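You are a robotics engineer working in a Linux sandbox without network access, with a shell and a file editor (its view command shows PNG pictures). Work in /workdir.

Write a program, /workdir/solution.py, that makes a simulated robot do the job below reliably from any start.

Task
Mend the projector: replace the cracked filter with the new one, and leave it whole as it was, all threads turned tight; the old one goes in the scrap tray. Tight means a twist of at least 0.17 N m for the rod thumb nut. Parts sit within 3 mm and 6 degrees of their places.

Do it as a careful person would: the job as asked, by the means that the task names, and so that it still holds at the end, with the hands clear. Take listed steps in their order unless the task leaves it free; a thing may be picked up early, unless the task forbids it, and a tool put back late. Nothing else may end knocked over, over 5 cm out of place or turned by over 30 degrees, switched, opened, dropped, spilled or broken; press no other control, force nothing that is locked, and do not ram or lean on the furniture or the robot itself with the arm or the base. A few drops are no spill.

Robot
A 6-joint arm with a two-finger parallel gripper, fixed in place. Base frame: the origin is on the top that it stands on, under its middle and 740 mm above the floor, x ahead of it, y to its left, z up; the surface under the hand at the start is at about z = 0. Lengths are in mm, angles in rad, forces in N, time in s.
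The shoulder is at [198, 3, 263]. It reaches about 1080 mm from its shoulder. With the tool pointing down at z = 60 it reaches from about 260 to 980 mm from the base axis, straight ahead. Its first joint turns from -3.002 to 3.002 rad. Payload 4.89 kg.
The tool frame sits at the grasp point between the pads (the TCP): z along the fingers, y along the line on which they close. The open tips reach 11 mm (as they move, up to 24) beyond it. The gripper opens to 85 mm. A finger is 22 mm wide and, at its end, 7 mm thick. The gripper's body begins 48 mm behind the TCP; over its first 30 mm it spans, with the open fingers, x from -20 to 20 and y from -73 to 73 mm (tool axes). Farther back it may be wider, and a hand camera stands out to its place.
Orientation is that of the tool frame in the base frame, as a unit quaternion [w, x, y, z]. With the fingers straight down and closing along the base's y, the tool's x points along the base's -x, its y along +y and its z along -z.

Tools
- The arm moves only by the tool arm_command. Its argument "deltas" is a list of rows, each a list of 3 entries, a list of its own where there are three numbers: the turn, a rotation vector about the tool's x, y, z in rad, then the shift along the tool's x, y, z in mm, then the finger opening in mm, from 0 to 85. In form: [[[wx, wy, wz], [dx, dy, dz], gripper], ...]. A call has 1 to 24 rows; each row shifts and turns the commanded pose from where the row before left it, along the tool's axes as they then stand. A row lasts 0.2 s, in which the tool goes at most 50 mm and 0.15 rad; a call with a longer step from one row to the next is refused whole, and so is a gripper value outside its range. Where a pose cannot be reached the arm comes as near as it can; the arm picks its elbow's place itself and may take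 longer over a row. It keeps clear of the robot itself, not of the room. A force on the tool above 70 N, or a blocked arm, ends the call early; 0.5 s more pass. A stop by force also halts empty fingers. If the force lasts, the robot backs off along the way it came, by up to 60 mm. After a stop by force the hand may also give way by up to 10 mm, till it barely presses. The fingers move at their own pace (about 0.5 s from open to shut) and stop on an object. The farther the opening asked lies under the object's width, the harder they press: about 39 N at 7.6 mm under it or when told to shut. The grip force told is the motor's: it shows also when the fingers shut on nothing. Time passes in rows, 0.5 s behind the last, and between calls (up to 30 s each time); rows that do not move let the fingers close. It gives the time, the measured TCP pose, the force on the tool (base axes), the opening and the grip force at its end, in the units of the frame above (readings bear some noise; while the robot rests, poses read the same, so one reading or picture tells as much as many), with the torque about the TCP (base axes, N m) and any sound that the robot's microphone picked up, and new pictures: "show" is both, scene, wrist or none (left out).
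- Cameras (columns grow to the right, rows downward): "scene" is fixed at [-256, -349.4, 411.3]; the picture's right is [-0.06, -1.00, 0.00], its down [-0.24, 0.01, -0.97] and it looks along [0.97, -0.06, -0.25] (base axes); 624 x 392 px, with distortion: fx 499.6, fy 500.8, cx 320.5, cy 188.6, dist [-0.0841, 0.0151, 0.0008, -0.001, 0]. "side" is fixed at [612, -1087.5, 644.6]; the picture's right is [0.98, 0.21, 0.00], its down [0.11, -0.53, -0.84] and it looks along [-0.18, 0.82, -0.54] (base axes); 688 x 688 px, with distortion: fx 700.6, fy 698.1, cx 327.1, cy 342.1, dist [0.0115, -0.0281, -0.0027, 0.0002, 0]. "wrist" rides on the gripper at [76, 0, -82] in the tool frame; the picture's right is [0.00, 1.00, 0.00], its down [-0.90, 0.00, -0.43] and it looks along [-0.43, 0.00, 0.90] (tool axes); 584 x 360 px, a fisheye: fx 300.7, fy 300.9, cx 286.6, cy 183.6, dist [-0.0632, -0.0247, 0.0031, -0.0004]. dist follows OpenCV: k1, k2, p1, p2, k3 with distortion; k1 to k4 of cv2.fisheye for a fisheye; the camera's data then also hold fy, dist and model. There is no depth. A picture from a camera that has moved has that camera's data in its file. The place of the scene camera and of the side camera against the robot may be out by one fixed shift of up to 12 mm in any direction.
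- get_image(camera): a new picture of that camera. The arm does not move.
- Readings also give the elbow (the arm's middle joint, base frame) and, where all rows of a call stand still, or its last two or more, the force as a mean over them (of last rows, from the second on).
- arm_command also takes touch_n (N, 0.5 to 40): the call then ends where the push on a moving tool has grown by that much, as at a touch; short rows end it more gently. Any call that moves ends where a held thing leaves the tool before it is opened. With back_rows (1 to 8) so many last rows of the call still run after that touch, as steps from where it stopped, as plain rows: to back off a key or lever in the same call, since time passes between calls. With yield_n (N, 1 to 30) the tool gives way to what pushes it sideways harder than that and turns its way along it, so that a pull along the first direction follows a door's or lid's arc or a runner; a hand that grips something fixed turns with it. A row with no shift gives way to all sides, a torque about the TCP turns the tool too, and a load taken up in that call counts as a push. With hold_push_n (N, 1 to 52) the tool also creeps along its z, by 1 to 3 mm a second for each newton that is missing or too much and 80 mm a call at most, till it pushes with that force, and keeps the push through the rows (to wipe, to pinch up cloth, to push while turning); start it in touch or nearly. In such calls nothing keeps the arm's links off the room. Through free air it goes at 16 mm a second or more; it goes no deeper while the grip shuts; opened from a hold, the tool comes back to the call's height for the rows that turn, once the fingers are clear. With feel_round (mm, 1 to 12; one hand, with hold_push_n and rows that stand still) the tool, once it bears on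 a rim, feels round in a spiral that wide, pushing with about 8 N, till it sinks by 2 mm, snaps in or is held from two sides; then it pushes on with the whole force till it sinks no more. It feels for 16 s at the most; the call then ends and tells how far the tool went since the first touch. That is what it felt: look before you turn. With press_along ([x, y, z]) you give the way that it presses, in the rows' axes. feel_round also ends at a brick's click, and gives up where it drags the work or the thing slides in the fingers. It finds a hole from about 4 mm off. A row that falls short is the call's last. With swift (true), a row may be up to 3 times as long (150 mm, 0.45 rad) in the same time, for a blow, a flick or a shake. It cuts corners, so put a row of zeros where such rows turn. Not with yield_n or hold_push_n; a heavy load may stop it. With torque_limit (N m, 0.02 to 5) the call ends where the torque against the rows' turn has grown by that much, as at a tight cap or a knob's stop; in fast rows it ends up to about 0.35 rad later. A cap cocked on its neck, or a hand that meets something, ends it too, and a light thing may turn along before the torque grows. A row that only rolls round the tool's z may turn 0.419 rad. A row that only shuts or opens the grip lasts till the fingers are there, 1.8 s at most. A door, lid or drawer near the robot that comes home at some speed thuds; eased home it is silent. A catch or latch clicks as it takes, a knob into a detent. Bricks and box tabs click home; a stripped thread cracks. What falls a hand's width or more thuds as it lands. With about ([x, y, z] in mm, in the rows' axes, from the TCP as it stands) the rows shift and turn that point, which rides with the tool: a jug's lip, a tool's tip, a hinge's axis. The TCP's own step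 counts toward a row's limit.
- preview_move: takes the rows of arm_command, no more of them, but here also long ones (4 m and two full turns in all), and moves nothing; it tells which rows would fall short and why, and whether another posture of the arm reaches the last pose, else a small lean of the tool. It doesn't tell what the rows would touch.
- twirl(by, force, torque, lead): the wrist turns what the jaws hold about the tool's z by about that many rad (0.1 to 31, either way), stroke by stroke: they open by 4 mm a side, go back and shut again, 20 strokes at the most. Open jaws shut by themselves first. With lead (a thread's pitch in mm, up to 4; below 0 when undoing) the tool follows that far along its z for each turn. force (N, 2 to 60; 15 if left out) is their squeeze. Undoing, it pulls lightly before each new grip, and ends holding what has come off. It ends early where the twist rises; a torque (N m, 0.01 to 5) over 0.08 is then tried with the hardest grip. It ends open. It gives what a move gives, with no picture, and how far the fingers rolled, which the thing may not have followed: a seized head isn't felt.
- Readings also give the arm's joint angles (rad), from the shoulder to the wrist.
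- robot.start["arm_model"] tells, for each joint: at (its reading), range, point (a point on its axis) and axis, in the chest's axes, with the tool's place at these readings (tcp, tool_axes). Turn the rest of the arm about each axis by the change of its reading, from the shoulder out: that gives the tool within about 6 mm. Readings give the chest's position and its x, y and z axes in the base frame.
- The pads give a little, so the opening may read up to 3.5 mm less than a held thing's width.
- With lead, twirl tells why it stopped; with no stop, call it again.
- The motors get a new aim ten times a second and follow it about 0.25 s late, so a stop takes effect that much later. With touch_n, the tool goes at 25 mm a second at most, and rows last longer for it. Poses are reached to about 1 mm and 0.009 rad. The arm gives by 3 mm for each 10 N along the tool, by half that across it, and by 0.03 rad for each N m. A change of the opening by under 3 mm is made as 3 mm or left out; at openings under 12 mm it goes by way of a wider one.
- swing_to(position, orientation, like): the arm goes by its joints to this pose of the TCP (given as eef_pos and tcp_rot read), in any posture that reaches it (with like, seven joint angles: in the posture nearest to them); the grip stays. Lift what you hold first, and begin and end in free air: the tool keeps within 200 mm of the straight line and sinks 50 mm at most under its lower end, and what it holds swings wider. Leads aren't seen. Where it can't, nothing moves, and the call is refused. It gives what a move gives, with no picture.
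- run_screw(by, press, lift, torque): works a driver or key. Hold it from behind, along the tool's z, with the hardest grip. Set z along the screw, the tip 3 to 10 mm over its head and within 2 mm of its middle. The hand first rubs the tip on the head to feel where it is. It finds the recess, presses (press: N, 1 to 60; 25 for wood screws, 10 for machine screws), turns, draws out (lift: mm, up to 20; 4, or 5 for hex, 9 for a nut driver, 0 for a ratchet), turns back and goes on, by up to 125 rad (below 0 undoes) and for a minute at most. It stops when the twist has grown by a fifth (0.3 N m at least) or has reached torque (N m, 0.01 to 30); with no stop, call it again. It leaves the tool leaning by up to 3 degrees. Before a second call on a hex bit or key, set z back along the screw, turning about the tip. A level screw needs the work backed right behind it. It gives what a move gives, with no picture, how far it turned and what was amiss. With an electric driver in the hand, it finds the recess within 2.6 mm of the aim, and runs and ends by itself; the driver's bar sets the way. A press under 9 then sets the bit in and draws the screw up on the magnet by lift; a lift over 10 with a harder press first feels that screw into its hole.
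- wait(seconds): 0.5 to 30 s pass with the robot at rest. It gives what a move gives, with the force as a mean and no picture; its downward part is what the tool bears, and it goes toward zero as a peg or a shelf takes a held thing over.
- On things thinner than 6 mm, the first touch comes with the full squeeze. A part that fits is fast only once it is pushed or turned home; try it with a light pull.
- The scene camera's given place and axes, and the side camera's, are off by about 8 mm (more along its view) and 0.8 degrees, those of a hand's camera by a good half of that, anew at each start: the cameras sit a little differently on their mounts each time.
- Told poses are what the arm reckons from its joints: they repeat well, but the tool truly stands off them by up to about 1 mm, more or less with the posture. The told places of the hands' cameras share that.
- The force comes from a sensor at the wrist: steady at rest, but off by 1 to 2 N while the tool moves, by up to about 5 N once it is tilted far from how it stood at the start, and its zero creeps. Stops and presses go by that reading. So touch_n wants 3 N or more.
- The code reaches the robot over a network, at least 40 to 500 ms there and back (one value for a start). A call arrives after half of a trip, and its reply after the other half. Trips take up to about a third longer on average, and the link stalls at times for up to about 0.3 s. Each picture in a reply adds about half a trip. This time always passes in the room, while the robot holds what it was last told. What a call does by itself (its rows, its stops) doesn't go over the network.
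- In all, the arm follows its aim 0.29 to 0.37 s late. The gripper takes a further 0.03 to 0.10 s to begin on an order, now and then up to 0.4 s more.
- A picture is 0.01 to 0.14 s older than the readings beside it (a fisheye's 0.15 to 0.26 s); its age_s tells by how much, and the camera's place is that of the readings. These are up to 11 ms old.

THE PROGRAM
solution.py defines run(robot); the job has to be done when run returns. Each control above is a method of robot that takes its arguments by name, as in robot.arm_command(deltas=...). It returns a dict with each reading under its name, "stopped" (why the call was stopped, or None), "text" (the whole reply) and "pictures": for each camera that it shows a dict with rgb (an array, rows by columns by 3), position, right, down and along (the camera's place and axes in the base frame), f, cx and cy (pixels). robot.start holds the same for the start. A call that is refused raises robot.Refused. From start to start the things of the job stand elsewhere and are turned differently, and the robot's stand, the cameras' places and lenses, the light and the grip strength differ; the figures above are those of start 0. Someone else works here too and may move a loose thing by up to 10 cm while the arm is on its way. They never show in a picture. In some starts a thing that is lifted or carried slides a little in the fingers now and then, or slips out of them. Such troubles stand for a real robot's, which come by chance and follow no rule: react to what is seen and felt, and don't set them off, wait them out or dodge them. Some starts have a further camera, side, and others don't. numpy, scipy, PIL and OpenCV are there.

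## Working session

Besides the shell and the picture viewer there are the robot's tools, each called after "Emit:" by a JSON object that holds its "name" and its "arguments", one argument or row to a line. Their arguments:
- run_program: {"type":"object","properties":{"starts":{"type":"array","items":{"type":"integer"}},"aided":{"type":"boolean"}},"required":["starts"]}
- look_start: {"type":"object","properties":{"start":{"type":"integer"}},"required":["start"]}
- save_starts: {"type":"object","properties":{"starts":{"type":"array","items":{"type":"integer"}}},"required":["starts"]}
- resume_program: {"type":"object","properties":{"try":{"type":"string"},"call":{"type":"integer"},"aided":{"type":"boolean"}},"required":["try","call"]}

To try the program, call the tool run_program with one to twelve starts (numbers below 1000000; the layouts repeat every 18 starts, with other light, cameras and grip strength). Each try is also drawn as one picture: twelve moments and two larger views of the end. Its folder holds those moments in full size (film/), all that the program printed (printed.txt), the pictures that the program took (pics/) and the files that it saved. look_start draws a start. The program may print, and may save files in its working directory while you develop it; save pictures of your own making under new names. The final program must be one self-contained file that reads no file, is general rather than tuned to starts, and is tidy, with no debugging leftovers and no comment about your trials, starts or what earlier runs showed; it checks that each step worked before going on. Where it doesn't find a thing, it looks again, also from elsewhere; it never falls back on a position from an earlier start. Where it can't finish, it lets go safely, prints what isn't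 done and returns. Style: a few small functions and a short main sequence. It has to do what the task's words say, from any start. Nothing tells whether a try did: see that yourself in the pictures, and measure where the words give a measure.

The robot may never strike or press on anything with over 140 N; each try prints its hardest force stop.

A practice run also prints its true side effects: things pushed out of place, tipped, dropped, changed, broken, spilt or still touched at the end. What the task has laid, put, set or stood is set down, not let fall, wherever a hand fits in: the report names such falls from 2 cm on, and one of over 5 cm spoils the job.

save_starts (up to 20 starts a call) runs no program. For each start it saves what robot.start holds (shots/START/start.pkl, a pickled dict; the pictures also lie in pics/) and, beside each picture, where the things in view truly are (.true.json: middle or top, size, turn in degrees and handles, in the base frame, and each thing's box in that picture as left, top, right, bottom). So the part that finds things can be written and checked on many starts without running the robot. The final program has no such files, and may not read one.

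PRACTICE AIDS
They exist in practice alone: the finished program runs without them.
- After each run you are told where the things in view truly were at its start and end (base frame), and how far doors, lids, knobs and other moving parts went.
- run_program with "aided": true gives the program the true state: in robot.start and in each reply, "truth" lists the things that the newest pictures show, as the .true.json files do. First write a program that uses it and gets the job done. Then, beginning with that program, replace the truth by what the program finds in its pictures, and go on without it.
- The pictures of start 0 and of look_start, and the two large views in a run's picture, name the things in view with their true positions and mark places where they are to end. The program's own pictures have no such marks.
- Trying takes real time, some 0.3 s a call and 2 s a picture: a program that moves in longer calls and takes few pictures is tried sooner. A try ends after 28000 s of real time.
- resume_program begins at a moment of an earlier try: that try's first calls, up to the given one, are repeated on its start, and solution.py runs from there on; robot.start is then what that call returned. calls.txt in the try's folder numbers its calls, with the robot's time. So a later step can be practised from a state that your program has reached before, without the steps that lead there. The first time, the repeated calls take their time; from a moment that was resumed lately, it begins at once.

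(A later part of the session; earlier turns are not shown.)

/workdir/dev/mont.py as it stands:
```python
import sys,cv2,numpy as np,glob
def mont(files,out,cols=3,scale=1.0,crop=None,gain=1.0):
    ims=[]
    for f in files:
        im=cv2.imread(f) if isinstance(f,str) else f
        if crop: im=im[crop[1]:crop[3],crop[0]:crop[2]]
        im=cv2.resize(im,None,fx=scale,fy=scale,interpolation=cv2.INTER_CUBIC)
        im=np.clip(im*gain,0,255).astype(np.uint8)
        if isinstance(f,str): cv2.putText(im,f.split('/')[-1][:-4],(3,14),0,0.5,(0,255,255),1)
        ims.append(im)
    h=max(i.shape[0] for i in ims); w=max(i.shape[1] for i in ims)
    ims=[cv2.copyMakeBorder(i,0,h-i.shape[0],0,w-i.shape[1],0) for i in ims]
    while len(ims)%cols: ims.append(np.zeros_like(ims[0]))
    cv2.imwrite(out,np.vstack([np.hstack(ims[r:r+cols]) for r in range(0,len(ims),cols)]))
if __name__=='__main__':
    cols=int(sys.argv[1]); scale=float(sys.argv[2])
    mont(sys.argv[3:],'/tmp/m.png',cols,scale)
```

Emit:
{"name": "run_program", "arguments": {
  "starts": [0,1,2,3,5,6,7,10,11,12,15,17],
  "aided": true
}}

```text
start 0: the program ran to its end; ended at 34 s after 24 calls; force stops 0; side effects: none; picture: runs/004_start0/film.png
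truly, at the start (base frame, mm): grating plate middle [524.0, -300.0, 49.0], turned -45.0 degrees; lens plate middle [524.0, -300.0, 67.0], turned -45.0 degrees; new filter middle [532.0, -509.0, 9.0], turned 64.0 degrees; rod thumb nut middle [500.0, -276.0, 102.0], turned -45.0 degrees; rod thumb nut middle [548.0, -324.0, 102.0], turned -45.0 degrees; cracked filter middle [524.0, -300.0, 85.0], turned -45.0 degrees; scrap tray top [676.0, -375.0, 4.0], turned -45.0 degrees
truly, at the end (base frame, mm): grating plate middle [524.0, -300.0, 49.0], turned -45.0 degrees; lens plate middle [524.0, -300.0, 67.0], turned -45.0 degrees; new filter middle [532.0, -509.0, 9.0], turned 64.0 degrees; rod thumb nut middle [500.0, -276.0, 102.0], turned -45.0 degrees; rod thumb nut middle [548.0, -324.0, 102.0], turned -45.0 degrees; cracked filter middle [524.0, -300.0, 85.0], turned -45.0 degrees; scrap tray top [676.0, -375.0, 4.0], turned -45.0 degrees; scrap tray middle [676.0, -375.0, 11.0], turned -45.0 degrees; projector leaflet middle [772.0, -187.0, 133.0], turned -50.0 degrees
(array([-1.7, -0.6,  1.1]), array([2., 1., 6.]))
(array([ 0.2,  1.4, -0.7]), array([ 1.,  2., -2.]))
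(array([-0.5,  0.2, -0.5]), array([-1.,  2.,  0.]))  
(array([0.7, 0.3, 0.3]), array([ 2., -4., -4.]))  
(array([-0.7, -0.3,  0.4]), array([-3., -3.,  6.])) (array([ 0.3, -0.3, -0.8]), array([ 3.,  3., -5.])) (array([ 0.4, -0.4,  0.6]), array([-3., -3.,  4.]))
(array([0.3, 0.9, 0.4]), array([-2., -1., -1.]))  
(array([-0.1, -0.7,  0.1]), array([-1.,  2., -1.]))  
(array([ 0.7,  0.1, -1.2]), array([-1., -2.,  0.]))
(array([-0.3, -1.3, -0.6]), array([ 3., -4.,  1.]))

start 1: the program ran to its end; ended at 30 s after 24 calls; force stops 0; side effects: none; picture: runs/004_start1/film.png
truly, at the start (base frame, mm): grating plate middle [419.0, -54.0, 49.0], turned -45.0 degrees; lens plate middle [419.0, -54.0, 67.0], turned -45.0 degrees; new filter middle [368.0, -244.0, 9.0], turned 61.0 degrees; rod thumb nut middle [395.0, -30.0, 101.0], turned -45.0 degrees; rod thumb nut middle [443.0, -78.0, 101.0], turned -45.0 degrees; cracked filter middle [419.0, -54.0, 85.0], turned -45.0 degrees; scrap tray top [571.0, -129.0, 4.0], turned -45.0 degrees; scrap tray middle [571.0, -129.0, 11.0], turned -45.0 degrees
truly, at the end (base frame, mm): grating plate middle [419.0, -54.0, 49.0], turned -45.0 degrees; lens plate middle [419.0, -54.0, 67.0], turned -45.0 degrees; new filter middle [368.0, -244.0, 9.0], turned 61.0 degrees; rod thumb nut middle [395.0, -30.0, 101.0], turned -45.0 degrees; rod thumb nut middle [443.0, -78.0, 101.0], turned -45.0 degrees; cracked filter middle [419.0, -54.0, 85.0], turned -45.0 degrees; scrap tray top [571.0, -129.0, 4.0], turned -45.0 degrees; scrap tray middle [571.0, -129.0, 11.0], turned -45.0 degrees
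(array([-0.1,  0.4, -0.5]), array([-5., -7.,  1.]))
(array([-0.4, -1. , -0.5]), array([7., 5., 3.]))
(array([-0.2, -1.1,  0.8]), array([-8.,  3.,  2.]))  
(array([ 0. , -0.1,  0.2]), array([3., 3., 0.]))  
(array([ 0.3, -0.1,  0.3]), array([-0.,  4.,  1.])) (array([ 0.3, -0.1,  0.4]), array([-0.,  4., -0.])) (array([ 0.3,  0.5, -1. ]), array([ 7., -3., -3.]))
(array([-0.5, -0.3,  0.7]), array([ 1., -8.,  0.]))  
(array([-0.5,  0.4, -0.4]), array([-3.,  3.,  0.]))  
(array([ 0.3,  0. , -1.5]), array([ 0., -6., -3.]))
(array([ 0.7, -2. , -0.9]), array([7., 5., 7.]))

start 2: the program ran to its end; ended at 31 s after 24 calls; force stops 0; side effects: none; picture: runs/004_start2/film.png
truly, at the start (base frame, mm): grating plate middle [634.0, 9.0, 49.0], turned 0.0 degrees; lens plate middle [634.0, 9.0, 67.0], turned 0.0 degrees; new filter middle [791.0, -78.0, 9.0], turned 128.0 degrees; rod thumb nut middle [600.0, 9.0, 102.0], turned 0.0 degrees; rod thumb nut middle [668.0, 9.0, 102.0], turned 0.0 degrees; cracked filter middle [634.0, 9.0, 85.0], turned 0.0 degrees; scrap tray top [785.0, 55.0, 4.0], turned 10.0 degrees; projector leaflet middle [652.0, 269.0, 133.0], turned -7.0 degrees; red plug middle [348.0, 128.0, 8.0], turned 0.0 degrees
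truly, at the end (base frame, mm): grating plate middle [634.0, 9.0, 49.0], turned 0.0 degrees; lens plate middle [634.0, 9.0, 67.0], turned 0.0 degrees; new filter middle [791.0, -78.0, 9.0], turned 128.0 degrees; rod thumb nut middle [600.0, 9.0, 102.0], turned 0.0 degrees; rod thumb nut middle [668.0, 9.0, 102.0], turned 0.0 degrees; cracked filter middle [634.0, 9.0, 85.0], turned 0.0 degrees; scrap tray top [785.0, 55.0, 4.0], turned 10.0 degrees; scrap tray middle [785.0, 55.0, 11.0], turned 10.0 degrees; projector leaflet middle [652.0, 269.0, 133.0], turned -7.0 degrees
(array([0. , 0.4, 0.1]), array([-2., -2., -2.]))
(array([-0. , -0.8, -0.6]), array([ 2.,  2., -2.]))
(array([0.1, 0. , 0.9]), array([-3.,  0.,  3.]))  
(array([-1.1,  0.9, -0.3]), array([-4., -1.,  3.]))  
(array([ 0.5, -0.5, -0.2]), array([-0., -2.,  2.])) (array([0.1, 0.4, 0.7]), array([-0., -2.,  0.])) (array([ 0.1,  0.3, -0.4]), array([-0., -2.,  0.]))
(array([-0.2, -0.9, -0.7]), array([-7.,  4., -6.]))  
(array([-0.4,  0.3,  0. ]), array([0., 0., 3.]))  
(array([0. , 0.6, 0.1]), array([0., 0., 2.]))
(array([0. , 1.1, 0.4]), array([1., 4., 1.]))

start 3: the program ran to its end; ended at 30 s after 24 calls; force stops 0; side effects: none; picture: runs/004_start3/film.png
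truly, at the start (base frame, mm): grating plate middle [285.0, 258.0, 49.0], turned 0.0 degrees; lens plate middle [285.0, 258.0, 67.0], turned 0.0 degrees; new filter middle [438.0, 90.0, 9.0], turned -11.0 degrees; rod thumb nut middle [251.0, 258.0, 101.0], turned 0.0 degrees; rod thumb nut middle [319.0, 258.0, 101.0], turned 0.0 degrees; cracked filter middle [285.0, 258.0, 85.0], turned 0.0 degrees; scrap tray top [417.0, 318.0, 4.0], turned 149.0 degrees; scrap tray middle [417.0, 318.0, 11.0], turned 149.0 degrees; projector leaflet middle [262.0, 534.0, 133.0], turned -7.0 degrees
truly, at the end (base frame, mm): grating plate middle [285.0, 258.0, 49.0], turned 0.0 degrees; lens plate middle [285.0, 258.0, 67.0], turned 0.0 degrees; new filter middle [438.0, 90.0, 9.0], turned -11.0 degrees; rod thumb nut middle [251.0, 258.0, 101.0], turned 0.0 degrees; rod thumb nut middle [319.0, 258.0, 101.0], turned 0.0 degrees; cracked filter middle [285.0, 258.0, 85.0], turned 0.0 degrees; scrap tray top [417.0, 318.0, 4.0], turned 149.0 degrees; scrap tray middle [417.0, 318.0, 11.0], turned 149.0 degrees
(array([-0.4,  0.1,  1. ]), array([ 3., -1.,  1.]))
(array([ 0.8, -0.6, -0.3]), array([ 5., -2.,  1.]))
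(array([-0.1,  0.7,  0.3]), array([0., 3., 1.]))  
(array([0.1, 0.3, 0.5]), array([-3., -8.,  3.]))  
(array([ 0.4, -0.5,  0. ]), array([ 2.,  0., -6.])) (array([-0.3,  0.4, -0.2]), array([-4.,  6.,  4.])) (array([-0.3,  0.4, -0.2]), array([2., 0., 4.]))
(array([ 0.8, -0.3,  0.1]), array([ 6., -6., -7.]))  
(array([-0.6,  0.1,  0.1]), array([0., 3., 0.]))  
(array([ 0.2, -0.6, -0.3]), array([-4., -1., -2.]))
(array([-0.5, -0.5, -0.9]), array([ 4., -4.,  3.]))

start 5: the program ran to its end; ended at 29 s after 24 calls; force stops 0; side effects: none; picture: runs/004_start5/film.png
truly, at the start (base frame, mm): grating plate middle [258.0, -285.0, 49.0], turned -90.0 degrees; lens plate middle [258.0, -285.0, 67.0], turned -90.0 degrees; new filter middle [80.0, -404.0, 9.0], turned -179.0 degrees; rod thumb nut middle [258.0, -251.0, 101.0], turned -90.0 degrees; rod thumb nut middle [258.0, -319.0, 101.0], turned -90.0 degrees; cracked filter middle [258.0, -285.0, 85.0], turned -90.0 degrees; scrap tray top [209.0, -445.0, 4.0], turned -8.0 degrees; projector leaflet middle [467.0, -266.0, 133.0], turned -81.0 degrees; red plug middle [378.0, 0.0, 8.0], turned -90.0 degrees; green plug middle [379.0, 47.0, 8.0], turned -90.0 degrees
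truly, at the end (base frame, mm): grating plate middle [258.0, -285.0, 49.0], turned -90.0 degrees; lens plate middle [258.0, -285.0, 67.0], turned -90.0 degrees; new filter middle [80.0, -404.0, 9.0], turned -179.0 degrees; rod thumb nut middle [258.0, -251.0, 101.0], turned -90.0 degrees; rod thumb nut middle [258.0, -319.0, 101.0], turned -90.0 degrees; cracked filter middle [258.0, -285.0, 85.0], turned -90.0 degrees; scrap tray top [209.0, -445.0, 4.0], turned -8.0 degrees; scrap tray middle [209.0, -445.0, 11.0], turned -8.0 degrees; projector leaflet middle [467.0, -266.0, 133.0], turned -81.0 degrees
(array([ 0.3,  0.3, -1. ]), array([ 4., -5., -2.]))
(array([-0.5, -0.9,  0.3]), array([-1., -2.,  2.]))
(array([-0.3,  0. , -0.4]), array([2., 2., 0.]))  
(array([0.7, 0.4, 0.5]), array([-2.,  2.,  2.]))  
(array([-0.1, -1. ,  0.2]), array([ 4., -1.,  3.])) (array([0.1, 0.1, 0.2]), array([ 4., -1.,  0.])) (array([0.2, 0.1, 0.1]), array([-6.,  3., -7.]))
(array([-0.7, -0.1, -0.1]), array([-2., -4.,  0.]))  
(array([ 0.5,  0.5, -0.9]), array([ 4., 10., -2.]))  
(array([ 0. , -0.1, -0.1]), array([-1., -4.,  4.]))
(array([ 0.1, -0.4,  0.4]), array([ 2.,  4., -3.]))

start 6: the program ran to its end; ended at 30 s after 24 calls; force stops 0; side effects: none; picture: runs/004_start6/film.png
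truly, at the start (base frame, mm): grating plate middle [524.0, -300.0, 49.0], turned -45.0 degrees; lens plate middle [524.0, -300.0, 67.0], turned -45.0 degrees; new filter middle [592.0, -248.0, 9.0], turned 146.0 degrees; rod thumb nut middle [500.0, -276.0, 102.0], turned -45.0 degrees; rod thumb nut middle [548.0, -324.0, 102.0], turned -45.0 degrees; cracked filter middle [524.0, -300.0, 85.0], turned -45.0 degrees; scrap tray top [676.0, -375.0, 4.0], turned -45.0 degrees; red plug middle [407.0, -14.0, 8.0], turned -45.0 degrees; green plug middle [375.0, 20.0, 8.0], turned -45.0 degrees; yellow plug middle [342.0, 53.0, 8.0], turned -45.0 degrees; projector leaflet middle [728.0, -150.0, 133.0], turned -43.0 degrees
truly, at the end (base frame, mm): grating plate middle [524.0, -300.0, 49.0], turned -45.0 degrees; lens plate middle [524.0, -300.0, 67.0], turned -45.0 degrees; new filter middle [592.0, -248.0, 9.0], turned 146.0 degrees; rod thumb nut middle [500.0, -276.0, 102.0], turned -45.0 degrees; rod thumb nut middle [548.0, -324.0, 102.0], turned -45.0 degrees; cracked filter middle [524.0, -300.0, 85.0], turned -45.0 degrees; scrap tray top [676.0, -375.0, 4.0], turned -45.0 degrees; projector leaflet middle [728.0, -150.0, 133.0], turned -43.0 degrees; scrap tray middle [676.0, -375.0, 11.0], turned -45.0 degrees; red plug middle [407.0, -14.0, 8.0], turned -45.0 degrees; green plug middle [375.0, 20.0, 8.0], turned -45.0 degrees; yellow plug middle [342.0, 53.0, 8.0], turned -45.0 degrees
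(array([-0.5, -1.4,  0.3]), array([ 5., -4., -6.]))
(array([ 0.7, -0.4,  0.9]), array([2., 6., 4.]))
(array([ 0.3,  0.3, -1.1]), array([-2.,  4., -8.]))  
(array([ 0.4, -0.3,  0.6]), array([-2., -5.,  7.]))  
(array([ 0.3, -0.1, -0.2]), array([ 2.,  4., -3.])) (array([ 0.3, -0.3, -0.3]), array([-5., -2.,  4.])) (array([-1.2,  1. ,  0.8]), array([ 2.,  4., -5.]))
(array([ 0.4, -0.6, -0.8]), array([ 4., -0.,  0.]))  
(array([-0.2, -0.3, -0.2]), array([4., 2., 0.]))  
(array([-0.1,  0.3, -0.1]), array([-3., -1.,  2.]))
(array([0.5, 0.5, 1. ]), array([-1., -4., -1.]))

start 7: the program ran to its end; ended at 31 s after 24 calls; force stops 0; side effects: none; picture: runs/004_start7/film.png
truly, at the start (base frame, mm): grating plate middle [635.0, 208.0, 49.0], turned 0.0 degrees; lens plate middle [635.0, 208.0, 67.0], turned 0.0 degrees; new filter middle [692.0, 85.0, 9.0], turned 54.0 degrees; rod thumb nut middle [601.0, 208.0, 102.0], turned 0.0 degrees; rod thumb nut middle [669.0, 208.0, 102.0], turned 0.0 degrees; cracked filter middle [635.0, 208.0, 85.0], turned 0.0 degrees; scrap tray top [873.0, 147.0, 4.0], turned 124.0 degrees; green plug middle [303.0, 329.0, 8.0], turned 0.0 degrees; yellow plug middle [256.0, 329.0, 8.0], turned 0.0 degrees; red plug middle [350.0, 328.0, 8.0], turned 0.0 degrees
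truly, at the end (base frame, mm): grating plate middle [635.0, 208.0, 49.0], turned 0.0 degrees; lens plate middle [635.0, 208.0, 67.0], turned 0.0 degrees; new filter middle [692.0, 85.0, 9.0], turned 54.0 degrees; rod thumb nut middle [601.0, 208.0, 102.0], turned 0.0 degrees; rod thumb nut middle [669.0, 208.0, 102.0], turned 0.0 degrees; cracked filter middle [635.0, 208.0, 85.0], turned 0.0 degrees; scrap tray top [873.0, 147.0, 4.0], turned 124.0 degrees; scrap tray middle [873.0, 147.0, 11.0], turned 124.0 degrees; projector leaflet middle [681.0, 492.0, 133.0], turned 10.0 degrees
(array([ 0.7,  1. , -0.1]), array([ 1., -6.,  3.]))
(array([-0.5, -0.4, -0.5]), array([ 4.,  2., -5.]))
(array([-0.2,  0. ,  0. ]), array([-6., -3.,  0.]))  
(array([ 0.4,  0.1, -0.2]), array([4., 4., 1.]))  
(array([ 0. ,  0.8, -0.5]), array([ 0.,  0., -6.])) (array([ 0.1, -0.9,  0.4]), array([-0., -2.,  4.])) (array([0.1, 0.7, 0.6]), array([-0., -2.,  4.]))
(array([-0.2,  0.1, -1.2]), array([-1.,  4., -3.]))  
(array([-0.4, -0.3,  0.2]), array([-3.,  6., -3.]))  
(array([0.1, 0.1, 0.6]), array([-2., -4.,  1.]))
(array([-0.4,  0. ,  0.7]), array([0., 4., 2.]))

start 10: the program ran to its end; ended at 29 s after 24 calls; force stops 0; side effects: none; picture: runs/004_start10/film.png
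truly, at the start (base frame, mm): grating plate middle [158.0, -385.0, 49.0], turned -90.0 degrees; lens plate middle [158.0, -385.0, 67.0], turned -90.0 degrees; new filter middle [189.0, -658.0, 9.0], turned 12.0 degrees; rod thumb nut middle [158.0, -351.0, 101.0], turned -90.0 degrees; rod thumb nut middle [158.0, -419.0, 101.0], turned -90.0 degrees; cracked filter middle [158.0, -385.0, 85.0], turned -90.0 degrees; scrap tray top [57.0, -490.0, 4.0], turned 42.0 degrees; scrap tray middle [57.0, -490.0, 11.0], turned 42.0 degrees
truly, at the end (base frame, mm): grating plate middle [158.0, -385.0, 49.0], turned -90.0 degrees; lens plate middle [158.0, -385.0, 67.0], turned -90.0 degrees; new filter middle [189.0, -658.0, 9.0], turned 12.0 degrees; rod thumb nut middle [158.0, -351.0, 101.0], turned -90.0 degrees; rod thumb nut middle [158.0, -419.0, 101.0], turned -90.0 degrees; cracked filter middle [158.0, -385.0, 85.0], turned -90.0 degrees; scrap tray top [57.0, -490.0, 4.0], turned 42.0 degrees; scrap tray middle [57.0, -490.0, 11.0], turned 42.0 degrees; projector leaflet middle [339.0, -382.0, 133.0], turned -95.0 degrees
(array([-0.1,  0.8, -0.7]), array([-3.,  0., -1.]))
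(array([ 1.195e+02, -9.000e-01, -1.000e-01]), array([ 3., -0.,  0.]))
(array([ 0. , -0.5, -0.9]), array([-2., -4., -2.]))  
(array([-0.3,  0. ,  0. ]), array([2., 0., 0.]))  
(array([ 0.2, -0.1,  0.2]), array([-6., -0., -0.])) (array([0.2, 0. , 0.2]), array([ 3.,  3., -0.])) (array([0.1, 0. , 0.2]), array([ 3.,  3., -0.]))
(array([ 0.1,  0.5, -0.5]), array([ 8., -6.,  2.]))  
(array([0. , 0.1, 0.6]), array([-2.,  2.,  0.]))  
(array([-0.5,  1. , -1. ]), array([ 4., -2., -6.]))
(array([ 0.8,  0.6, -1.3]), array([-4., -7.,  0.]))

start 11: the program ran to its end; ended at 32 s after 24 calls; force stops 0; side effects: none; picture: runs/004_start11/film.png
truly, at the start (base frame, mm): grating plate middle [208.0, -285.0, 49.0], turned -90.0 degrees; lens plate middle [208.0, -285.0, 67.0], turned -90.0 degrees; new filter middle [337.0, -300.0, 9.0], turned -89.0 degrees; rod thumb nut middle [208.0, -251.0, 101.0], turned -90.0 degrees; rod thumb nut middle [208.0, -319.0, 101.0], turned -90.0 degrees; cracked filter middle [208.0, -285.0, 85.0], turned -90.0 degrees; scrap tray top [263.0, -445.0, 4.0], turned -90.0 degrees; projector leaflet middle [498.0, -389.0, 133.0], turned -97.0 degrees; red plug middle [328.0, 0.0, 8.0], turned -90.0 degrees; green plug middle [329.0, 47.0, 8.0], turned -90.0 degrees; yellow plug middle [329.0, 94.0, 8.0], turned -90.0 degrees; scrap tray middle [263.0, -445.0, 11.0], turned -90.0 degrees
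truly, at the end (base frame, mm): grating plate middle [208.0, -285.0, 49.0], turned -90.0 degrees; lens plate middle [208.0, -285.0, 67.0], turned -90.0 degrees; new filter middle [337.0, -300.0, 9.0], turned -89.0 degrees; rod thumb nut middle [208.0, -251.0, 101.0], turned -90.0 degrees; rod thumb nut middle [208.0, -319.0, 101.0], turned -90.0 degrees; cracked filter middle [208.0, -285.0, 85.0], turned -90.0 degrees; scrap tray top [263.0, -445.0, 4.0], turned -90.0 degrees; projector leaflet middle [498.0, -389.0, 133.0], turned -97.0 degrees; scrap tray middle [263.0, -445.0, 11.0], turned -90.0 degrees; red plug middle [328.0, 0.0, 8.0], turned -90.0 degrees; green plug middle [329.0, 47.0, 8.0], turned -90.0 degrees; yellow plug middle [329.0, 94.0, 8.0], turned -90.0 degrees
(array([-0.6, -0.3,  0.2]), array([ 4., -0., -5.]))
(array([ 0.1, -0.3,  0.6]), array([ 3.,  1., -0.]))
(array([-0.4, -0.2,  0.1]), array([-6., -2.,  6.]))  
(array([ 0.1, -0.2,  0. ]), array([-0.,  6., -2.]))  
(array([ 0.3, -0.1,  0.2]), array([1., 4., 0.])) (array([ 0.2, -0.1,  0.2]), array([ 1.,  4., -1.])) (array([-0.4,  0.5,  0.3]), array([ 1., -7., -1.]))
(array([-0.1, -0.3, -0.2]), array([-0., -4.,  6.]))  
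(array([ 0. ,  0.6, -0.3]), array([-8.,  6., -2.]))  
(array([ 0.5, -0.6, -0.9]), array([-4., -7.,  0.]))
(array([ 0.1,  0.4, -0.5]), array([-7., -0., -1.]))

start 12: the program ran to its end; ended at 33 s after 24 calls; force stops 0; side effects: none; picture: runs/004_start12/film.png
truly, at the start (base frame, mm): grating plate middle [258.0, -585.0, 49.0], turned -90.0 degrees; lens plate middle [258.0, -585.0, 67.0], turned -90.0 degrees; new filter middle [335.0, -517.0, 9.0], turned 146.0 degrees; rod thumb nut middle [258.0, -551.0, 101.0], turned -90.0 degrees; rod thumb nut middle [258.0, -619.0, 101.0], turned -90.0 degrees; cracked filter middle [258.0, -585.0, 85.0], turned -90.0 degrees; scrap tray top [228.0, -802.0, 4.0], turned -105.0 degrees
truly, at the end (base frame, mm): grating plate middle [258.0, -585.0, 49.0], turned -90.0 degrees; lens plate middle [258.0, -585.0, 67.0], turned -90.0 degrees; new filter middle [335.0, -517.0, 9.0], turned 146.0 degrees; rod thumb nut middle [258.0, -551.0, 101.0], turned -90.0 degrees; rod thumb nut middle [258.0, -619.0, 101.0], turned -90.0 degrees; cracked filter middle [258.0, -585.0, 85.0], turned -90.0 degrees; scrap tray top [228.0, -802.0, 4.0], turned -105.0 degrees; projector leaflet middle [544.0, -616.0, 133.0], turned -101.0 degrees; red plug middle [378.0, -300.0, 8.0], turned -90.0 degrees; green plug middle [380.0, -253.0, 8.0], turned -90.0 degrees; scrap tray middle [228.0, -802.0, 11.0], turned -105.0 degrees; yellow plug middle [380.0, -206.0, 8.0], turned -90.0 degrees
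(array([ 0.1,  0.6, -1.3]), array([ 1., -6.,  2.]))
(array([-0.5,  0.6,  0.3]), array([1., 2., 3.]))
(array([-0.3, -0.3,  0. ]), array([0., 0., 0.]))  
(array([0.7, 0. , 0. ]), array([0., 0., 2.]))  
(array([ 0.3, -0.2,  0.3]), array([ 6., -0.,  0.])) (array([-0.6,  0.4,  0.2]), array([-1., -4.,  0.])) (array([ 0.5, -0.2, -0.1]), array([-1., -4.,  0.]))
(array([ 0.4, -0.5, -0.4]), array([-8.,  0.,  2.]))  
(array([-0.5,  1. ,  0.3]), array([0., 6., 0.]))  
(array([ 0.9, -0.4, -0.1]), array([-7., -4.,  5.]))
(array([-0.9,  1.7, -0.3]), array([-2.,  1.,  4.]))

start 15: the program ran to its end; ended at 29 s after 24 calls; force stops 0; side effects: none; picture: runs/004_start15/film.png
truly, at the start (base frame, mm): grating plate middle [349.0, -125.0, 49.0], turned -45.0 degrees; lens plate middle [349.0, -125.0, 67.0], turned -45.0 degrees; new filter middle [333.0, -331.0, 9.0], turned -140.0 degrees; rod thumb nut middle [325.0, -101.0, 101.0], turned -45.0 degrees; rod thumb nut middle [373.0, -149.0, 101.0], turned -45.0 degrees; cracked filter middle [349.0, -125.0, 85.0], turned -45.0 degrees; scrap tray top [501.0, -199.0, 4.0], turned -45.0 degrees; scrap tray middle [501.0, -199.0, 11.0], turned -45.0 degrees
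truly, at the end (base frame, mm): grating plate middle [349.0, -125.0, 49.0], turned -45.0 degrees; lens plate middle [349.0, -125.0, 67.0], turned -45.0 degrees; new filter middle [333.0, -331.0, 9.0], turned -140.0 degrees; rod thumb nut middle [325.0, -101.0, 101.0], turned -45.0 degrees; rod thumb nut middle [373.0, -149.0, 101.0], turned -45.0 degrees; cracked filter middle [349.0, -125.0, 85.0], turned -45.0 degrees; scrap tray top [501.0, -199.0, 4.0], turned -45.0 degrees; scrap tray middle [501.0, -199.0, 11.0], turned -45.0 degrees; projector leaflet middle [525.0, 64.0, 133.0], turned -55.0 degrees
(array([-0.1, -0.4,  0.8]), array([ 4., -1.,  1.]))
(array([ 0.1, -0.2,  0.7]), array([ 2., -0.,  1.]))
(array([-0.6, -0.7, -0.1]), array([-7.,  1., -6.]))  
(array([ 0.5, -0.2,  0.7]), array([2., 5., 7.]))  
(array([-0.2, -0.6, -0.5]), array([ 7., -5., -0.])) (array([-0. ,  0.7, -0.4]), array([-3.,  3., -3.])) (array([-0.1, -0.5,  0.4]), array([-3.,  3., -3.]))
(array([ 0.1, -0.6,  0.4]), array([0., 4., 5.]))  
(array([-0.3,  1.2, -0.6]), array([-1., -3., -6.]))  
(array([-0.3,  0.5, -0.4]), array([-1., -4., -3.]))
(array([ 0.1, -0.7, -1.1]), array([ 8., -3.,  3.]))

start 17: the program ran to its end; ended at 32 s after 24 calls; force stops 0; side effects: none; picture: runs/004_start17/film.png
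truly, at the start (base frame, mm): grating plate middle [635.0, 108.0, 49.0], turned 0.0 degrees; lens plate middle [635.0, 108.0, 67.0], turned 0.0 degrees; new filter middle [932.0, 160.0, 9.0], turned -151.0 degrees; rod thumb nut middle [601.0, 108.0, 102.0], turned 0.0 degrees; rod thumb nut middle [669.0, 108.0, 102.0], turned 0.0 degrees; cracked filter middle [635.0, 108.0, 85.0], turned 0.0 degrees; scrap tray top [658.0, 208.0, 4.0], turned 178.0 degrees; red plug middle [350.0, 228.0, 8.0], turned 0.0 degrees; green plug middle [303.0, 229.0, 8.0], turned 0.0 degrees; yellow plug middle [256.0, 229.0, 8.0], turned 0.0 degrees; projector leaflet middle [650.0, 404.0, 133.0], turned 2.0 degrees
truly, at the end (base frame, mm): grating plate middle [635.0, 108.0, 49.0], turned 0.0 degrees; lens plate middle [635.0, 108.0, 67.0], turned 0.0 degrees; new filter middle [932.0, 160.0, 9.0], turned -151.0 degrees; rod thumb nut middle [601.0, 108.0, 102.0], turned 0.0 degrees; rod thumb nut middle [669.0, 108.0, 102.0], turned 0.0 degrees; cracked filter middle [635.0, 108.0, 85.0], turned 0.0 degrees; scrap tray top [658.0, 208.0, 4.0], turned 178.0 degrees; scrap tray middle [658.0, 208.0, 11.0], turned 178.0 degrees; projector leaflet middle [650.0, 404.0, 133.0], turned 2.0 degrees
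(array([ 0.5, -0.8, -0.3]), array([0., 0., 1.]))
(array([-1.3, -0.1,  0.8]), array([2., 2., 1.]))
(array([-0.3, -0.7,  0.4]), array([-0., -6.,  0.]))  
(array([ 0.2,  0.1, -0.1]), array([-3.,  6.,  3.]))  
(array([ 0.6, -0.2, -0.3]), array([-2.,  4., -2.])) (array([-0.4,  0.1, -0.1]), array([-2.,  4., -4.])) (array([-0.3,  0.1, -0.2]), array([-0., -6.,  4.]))
(array([0.8, 0.3, 0.4]), array([ 3.,  3., -1.]))  
(array([-1. ,  0.4,  0.1]), array([-6.,  3., -3.]))  
(array([-0.9, -0.6,  0.6]), array([ 2., -2.,  5.]))
(array([0.6, 0.5, 0.7]), array([ 0.,  0., -3.]))
```

```bash
cd /workdir; ls runs; cat runs/*start1/printed.txt runs/*start17/printed.txt
```

```text
002_start0
003_start0
004_start0
004_start1
004_start10
004_start11
004_start12
004_start15
004_start17
004_start2
004_start3
004_start5
004_start6
004_start7
(array([-0.1,  0.4, -0.5]), array([-5., -7.,  1.]))
(array([-0.4, -1. , -0.5]), array([7., 5., 3.]))
(array([-0.2, -1.1,  0.8]), array([-8.,  3.,  2.]))  
(array([ 0. , -0.1,  0.2]), array([3., 3., 0.]))  
(array([ 0.3, -0.1,  0.3]), array([-0.,  4.,  1.])) (array([ 0.3, -0.1,  0.4]), array([-0.,  4., -0.])) (array([ 0.3,  0.5, -1. ]), array([ 7., -3., -3.]))
(array([-0.5, -0.3,  0.7]), array([ 1., -8.,  0.]))  
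(array([-0.5,  0.4, -0.4]), array([-3.,  3.,  0.]))  
(array([ 0.3,  0. , -1.5]), array([ 0., -6., -3.]))
(array([ 0.7, -2. , -0.9]), array([7., 5., 7.]))
(array([ 0.5, -0.8, -0.3]), array([0., 0., 1.]))
(array([-1.3, -0.1,  0.8]), array([2., 2., 1.]))
(array([-0.3, -0.7,  0.4]), array([-0., -6.,  0.]))  
(array([ 0.2,  0.1, -0.1]), array([-3.,  6.,  3.]))  
(array([ 0.6, -0.2, -0.3]), array([-2.,  4., -2.])) (array([-0.4,  0.1, -0.1]), array([-2.,  4., -4.])) (array([-0.3,  0.1, -0.2]), array([-0., -6.,  4.]))
(array([0.8, 0.3, 0.4]), array([ 3.,  3., -1.]))  
(array([-1. ,  0.4,  0.1]), array([-6.,  3., -3.]))  
(array([-0.9, -0.6,  0.6]), array([ 2., -2.,  5.]))
(array([0.6, 0.5, 0.7]), array([ 0.,  0., -3.]))
```

```bash
cd /workdir; cat runs/004_start10/calls.txt | head -8; python3 -c "
import pickle
L=pickle.load(open('runs/004_start10/log.pkl','rb'))[0]
for l in L[:3]: print(l[2],l[3])
import sys,glob; sys.path.insert(0,'dev')
from mont import *
fs=[]
for s in (10,3,5,6,12,17):
    f=sorted(glob.glob(f'runs/004_start{s}/pics/*wrist.png')); fs+=[f[1],f[2]]
mont(fs,'/tmp/m.png',3,1.0)
mont(sorted(glob.glob('runs/004_start10/film/*'))[:3],'/tmp/m2.png',3,0.8)
"
```

```text
1 0.9 s arm_command
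2 4.1 s arm_command
3 4.1 s get_image
4 5.6 s arm_command
5 5.7 s get_image
6 7.0 s arm_command
7 10.1 s arm_command
8 10.2 s get_image
[167.3, -419.9, 379.3] [-0.001, 0.71, 0.705, -0.001]
[66.9, -420.2, 379.9] [0.001, 0.709, 0.705, 0.001]
[118.0, -385.5, 214.1] [-0.001, 1.0, -0.001, 0.002]
```

View /tmp/m.png

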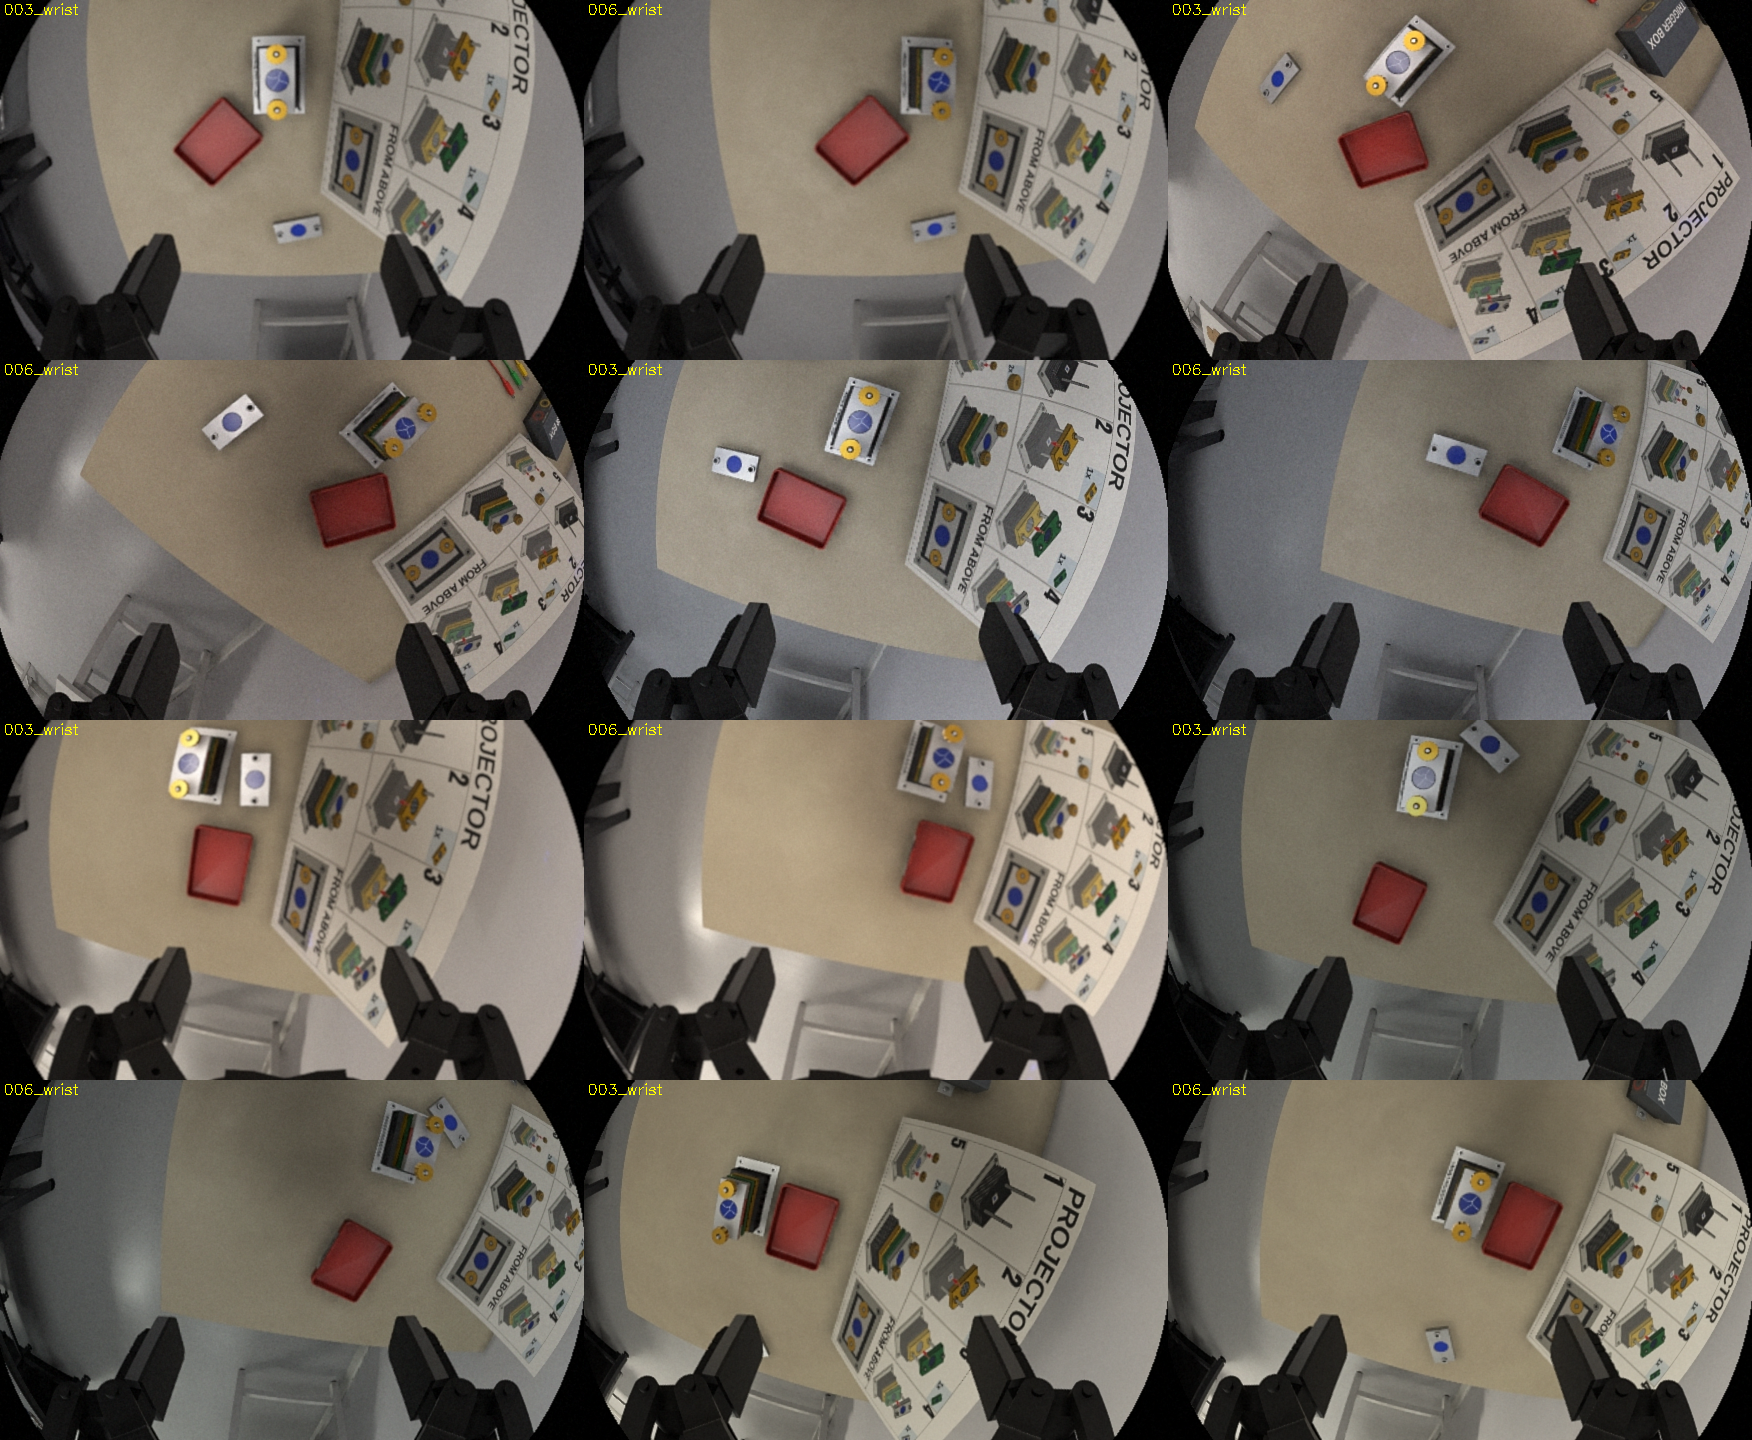

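View /tmp/m2.png

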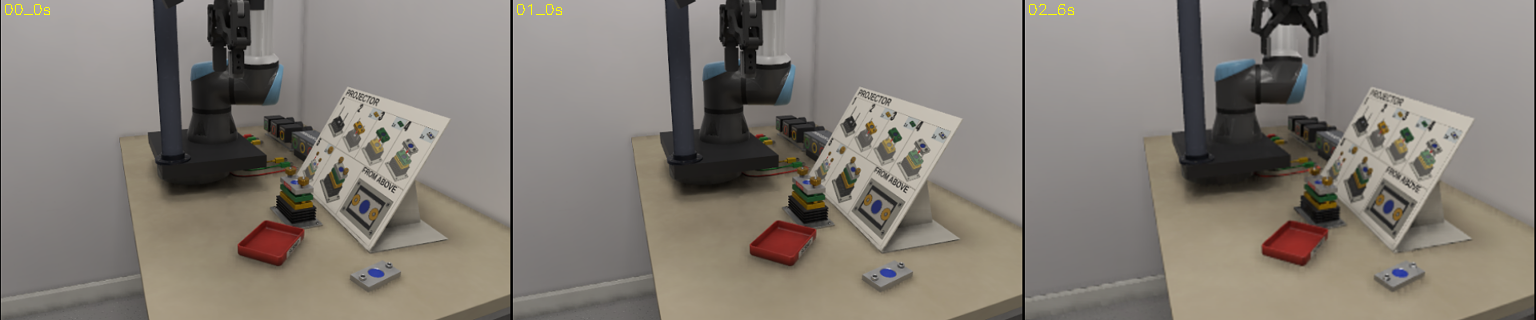

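```bash
cd /workdir; python3 -c "
import sys,glob; sys.path.insert(0,'dev')
from mont import *
fs=[]
for s in (3,5,6,12,15,2):
    f=sorted(glob.glob(f'runs/004_start{s}/pics/*wrist.png')); fs+=[f[3],f[4],f[5],f[7],f[9]]
mont(fs,'/tmp/m.png',5,1.3,crop=(150,30,430,270))
"
```

```text
(no output)
```

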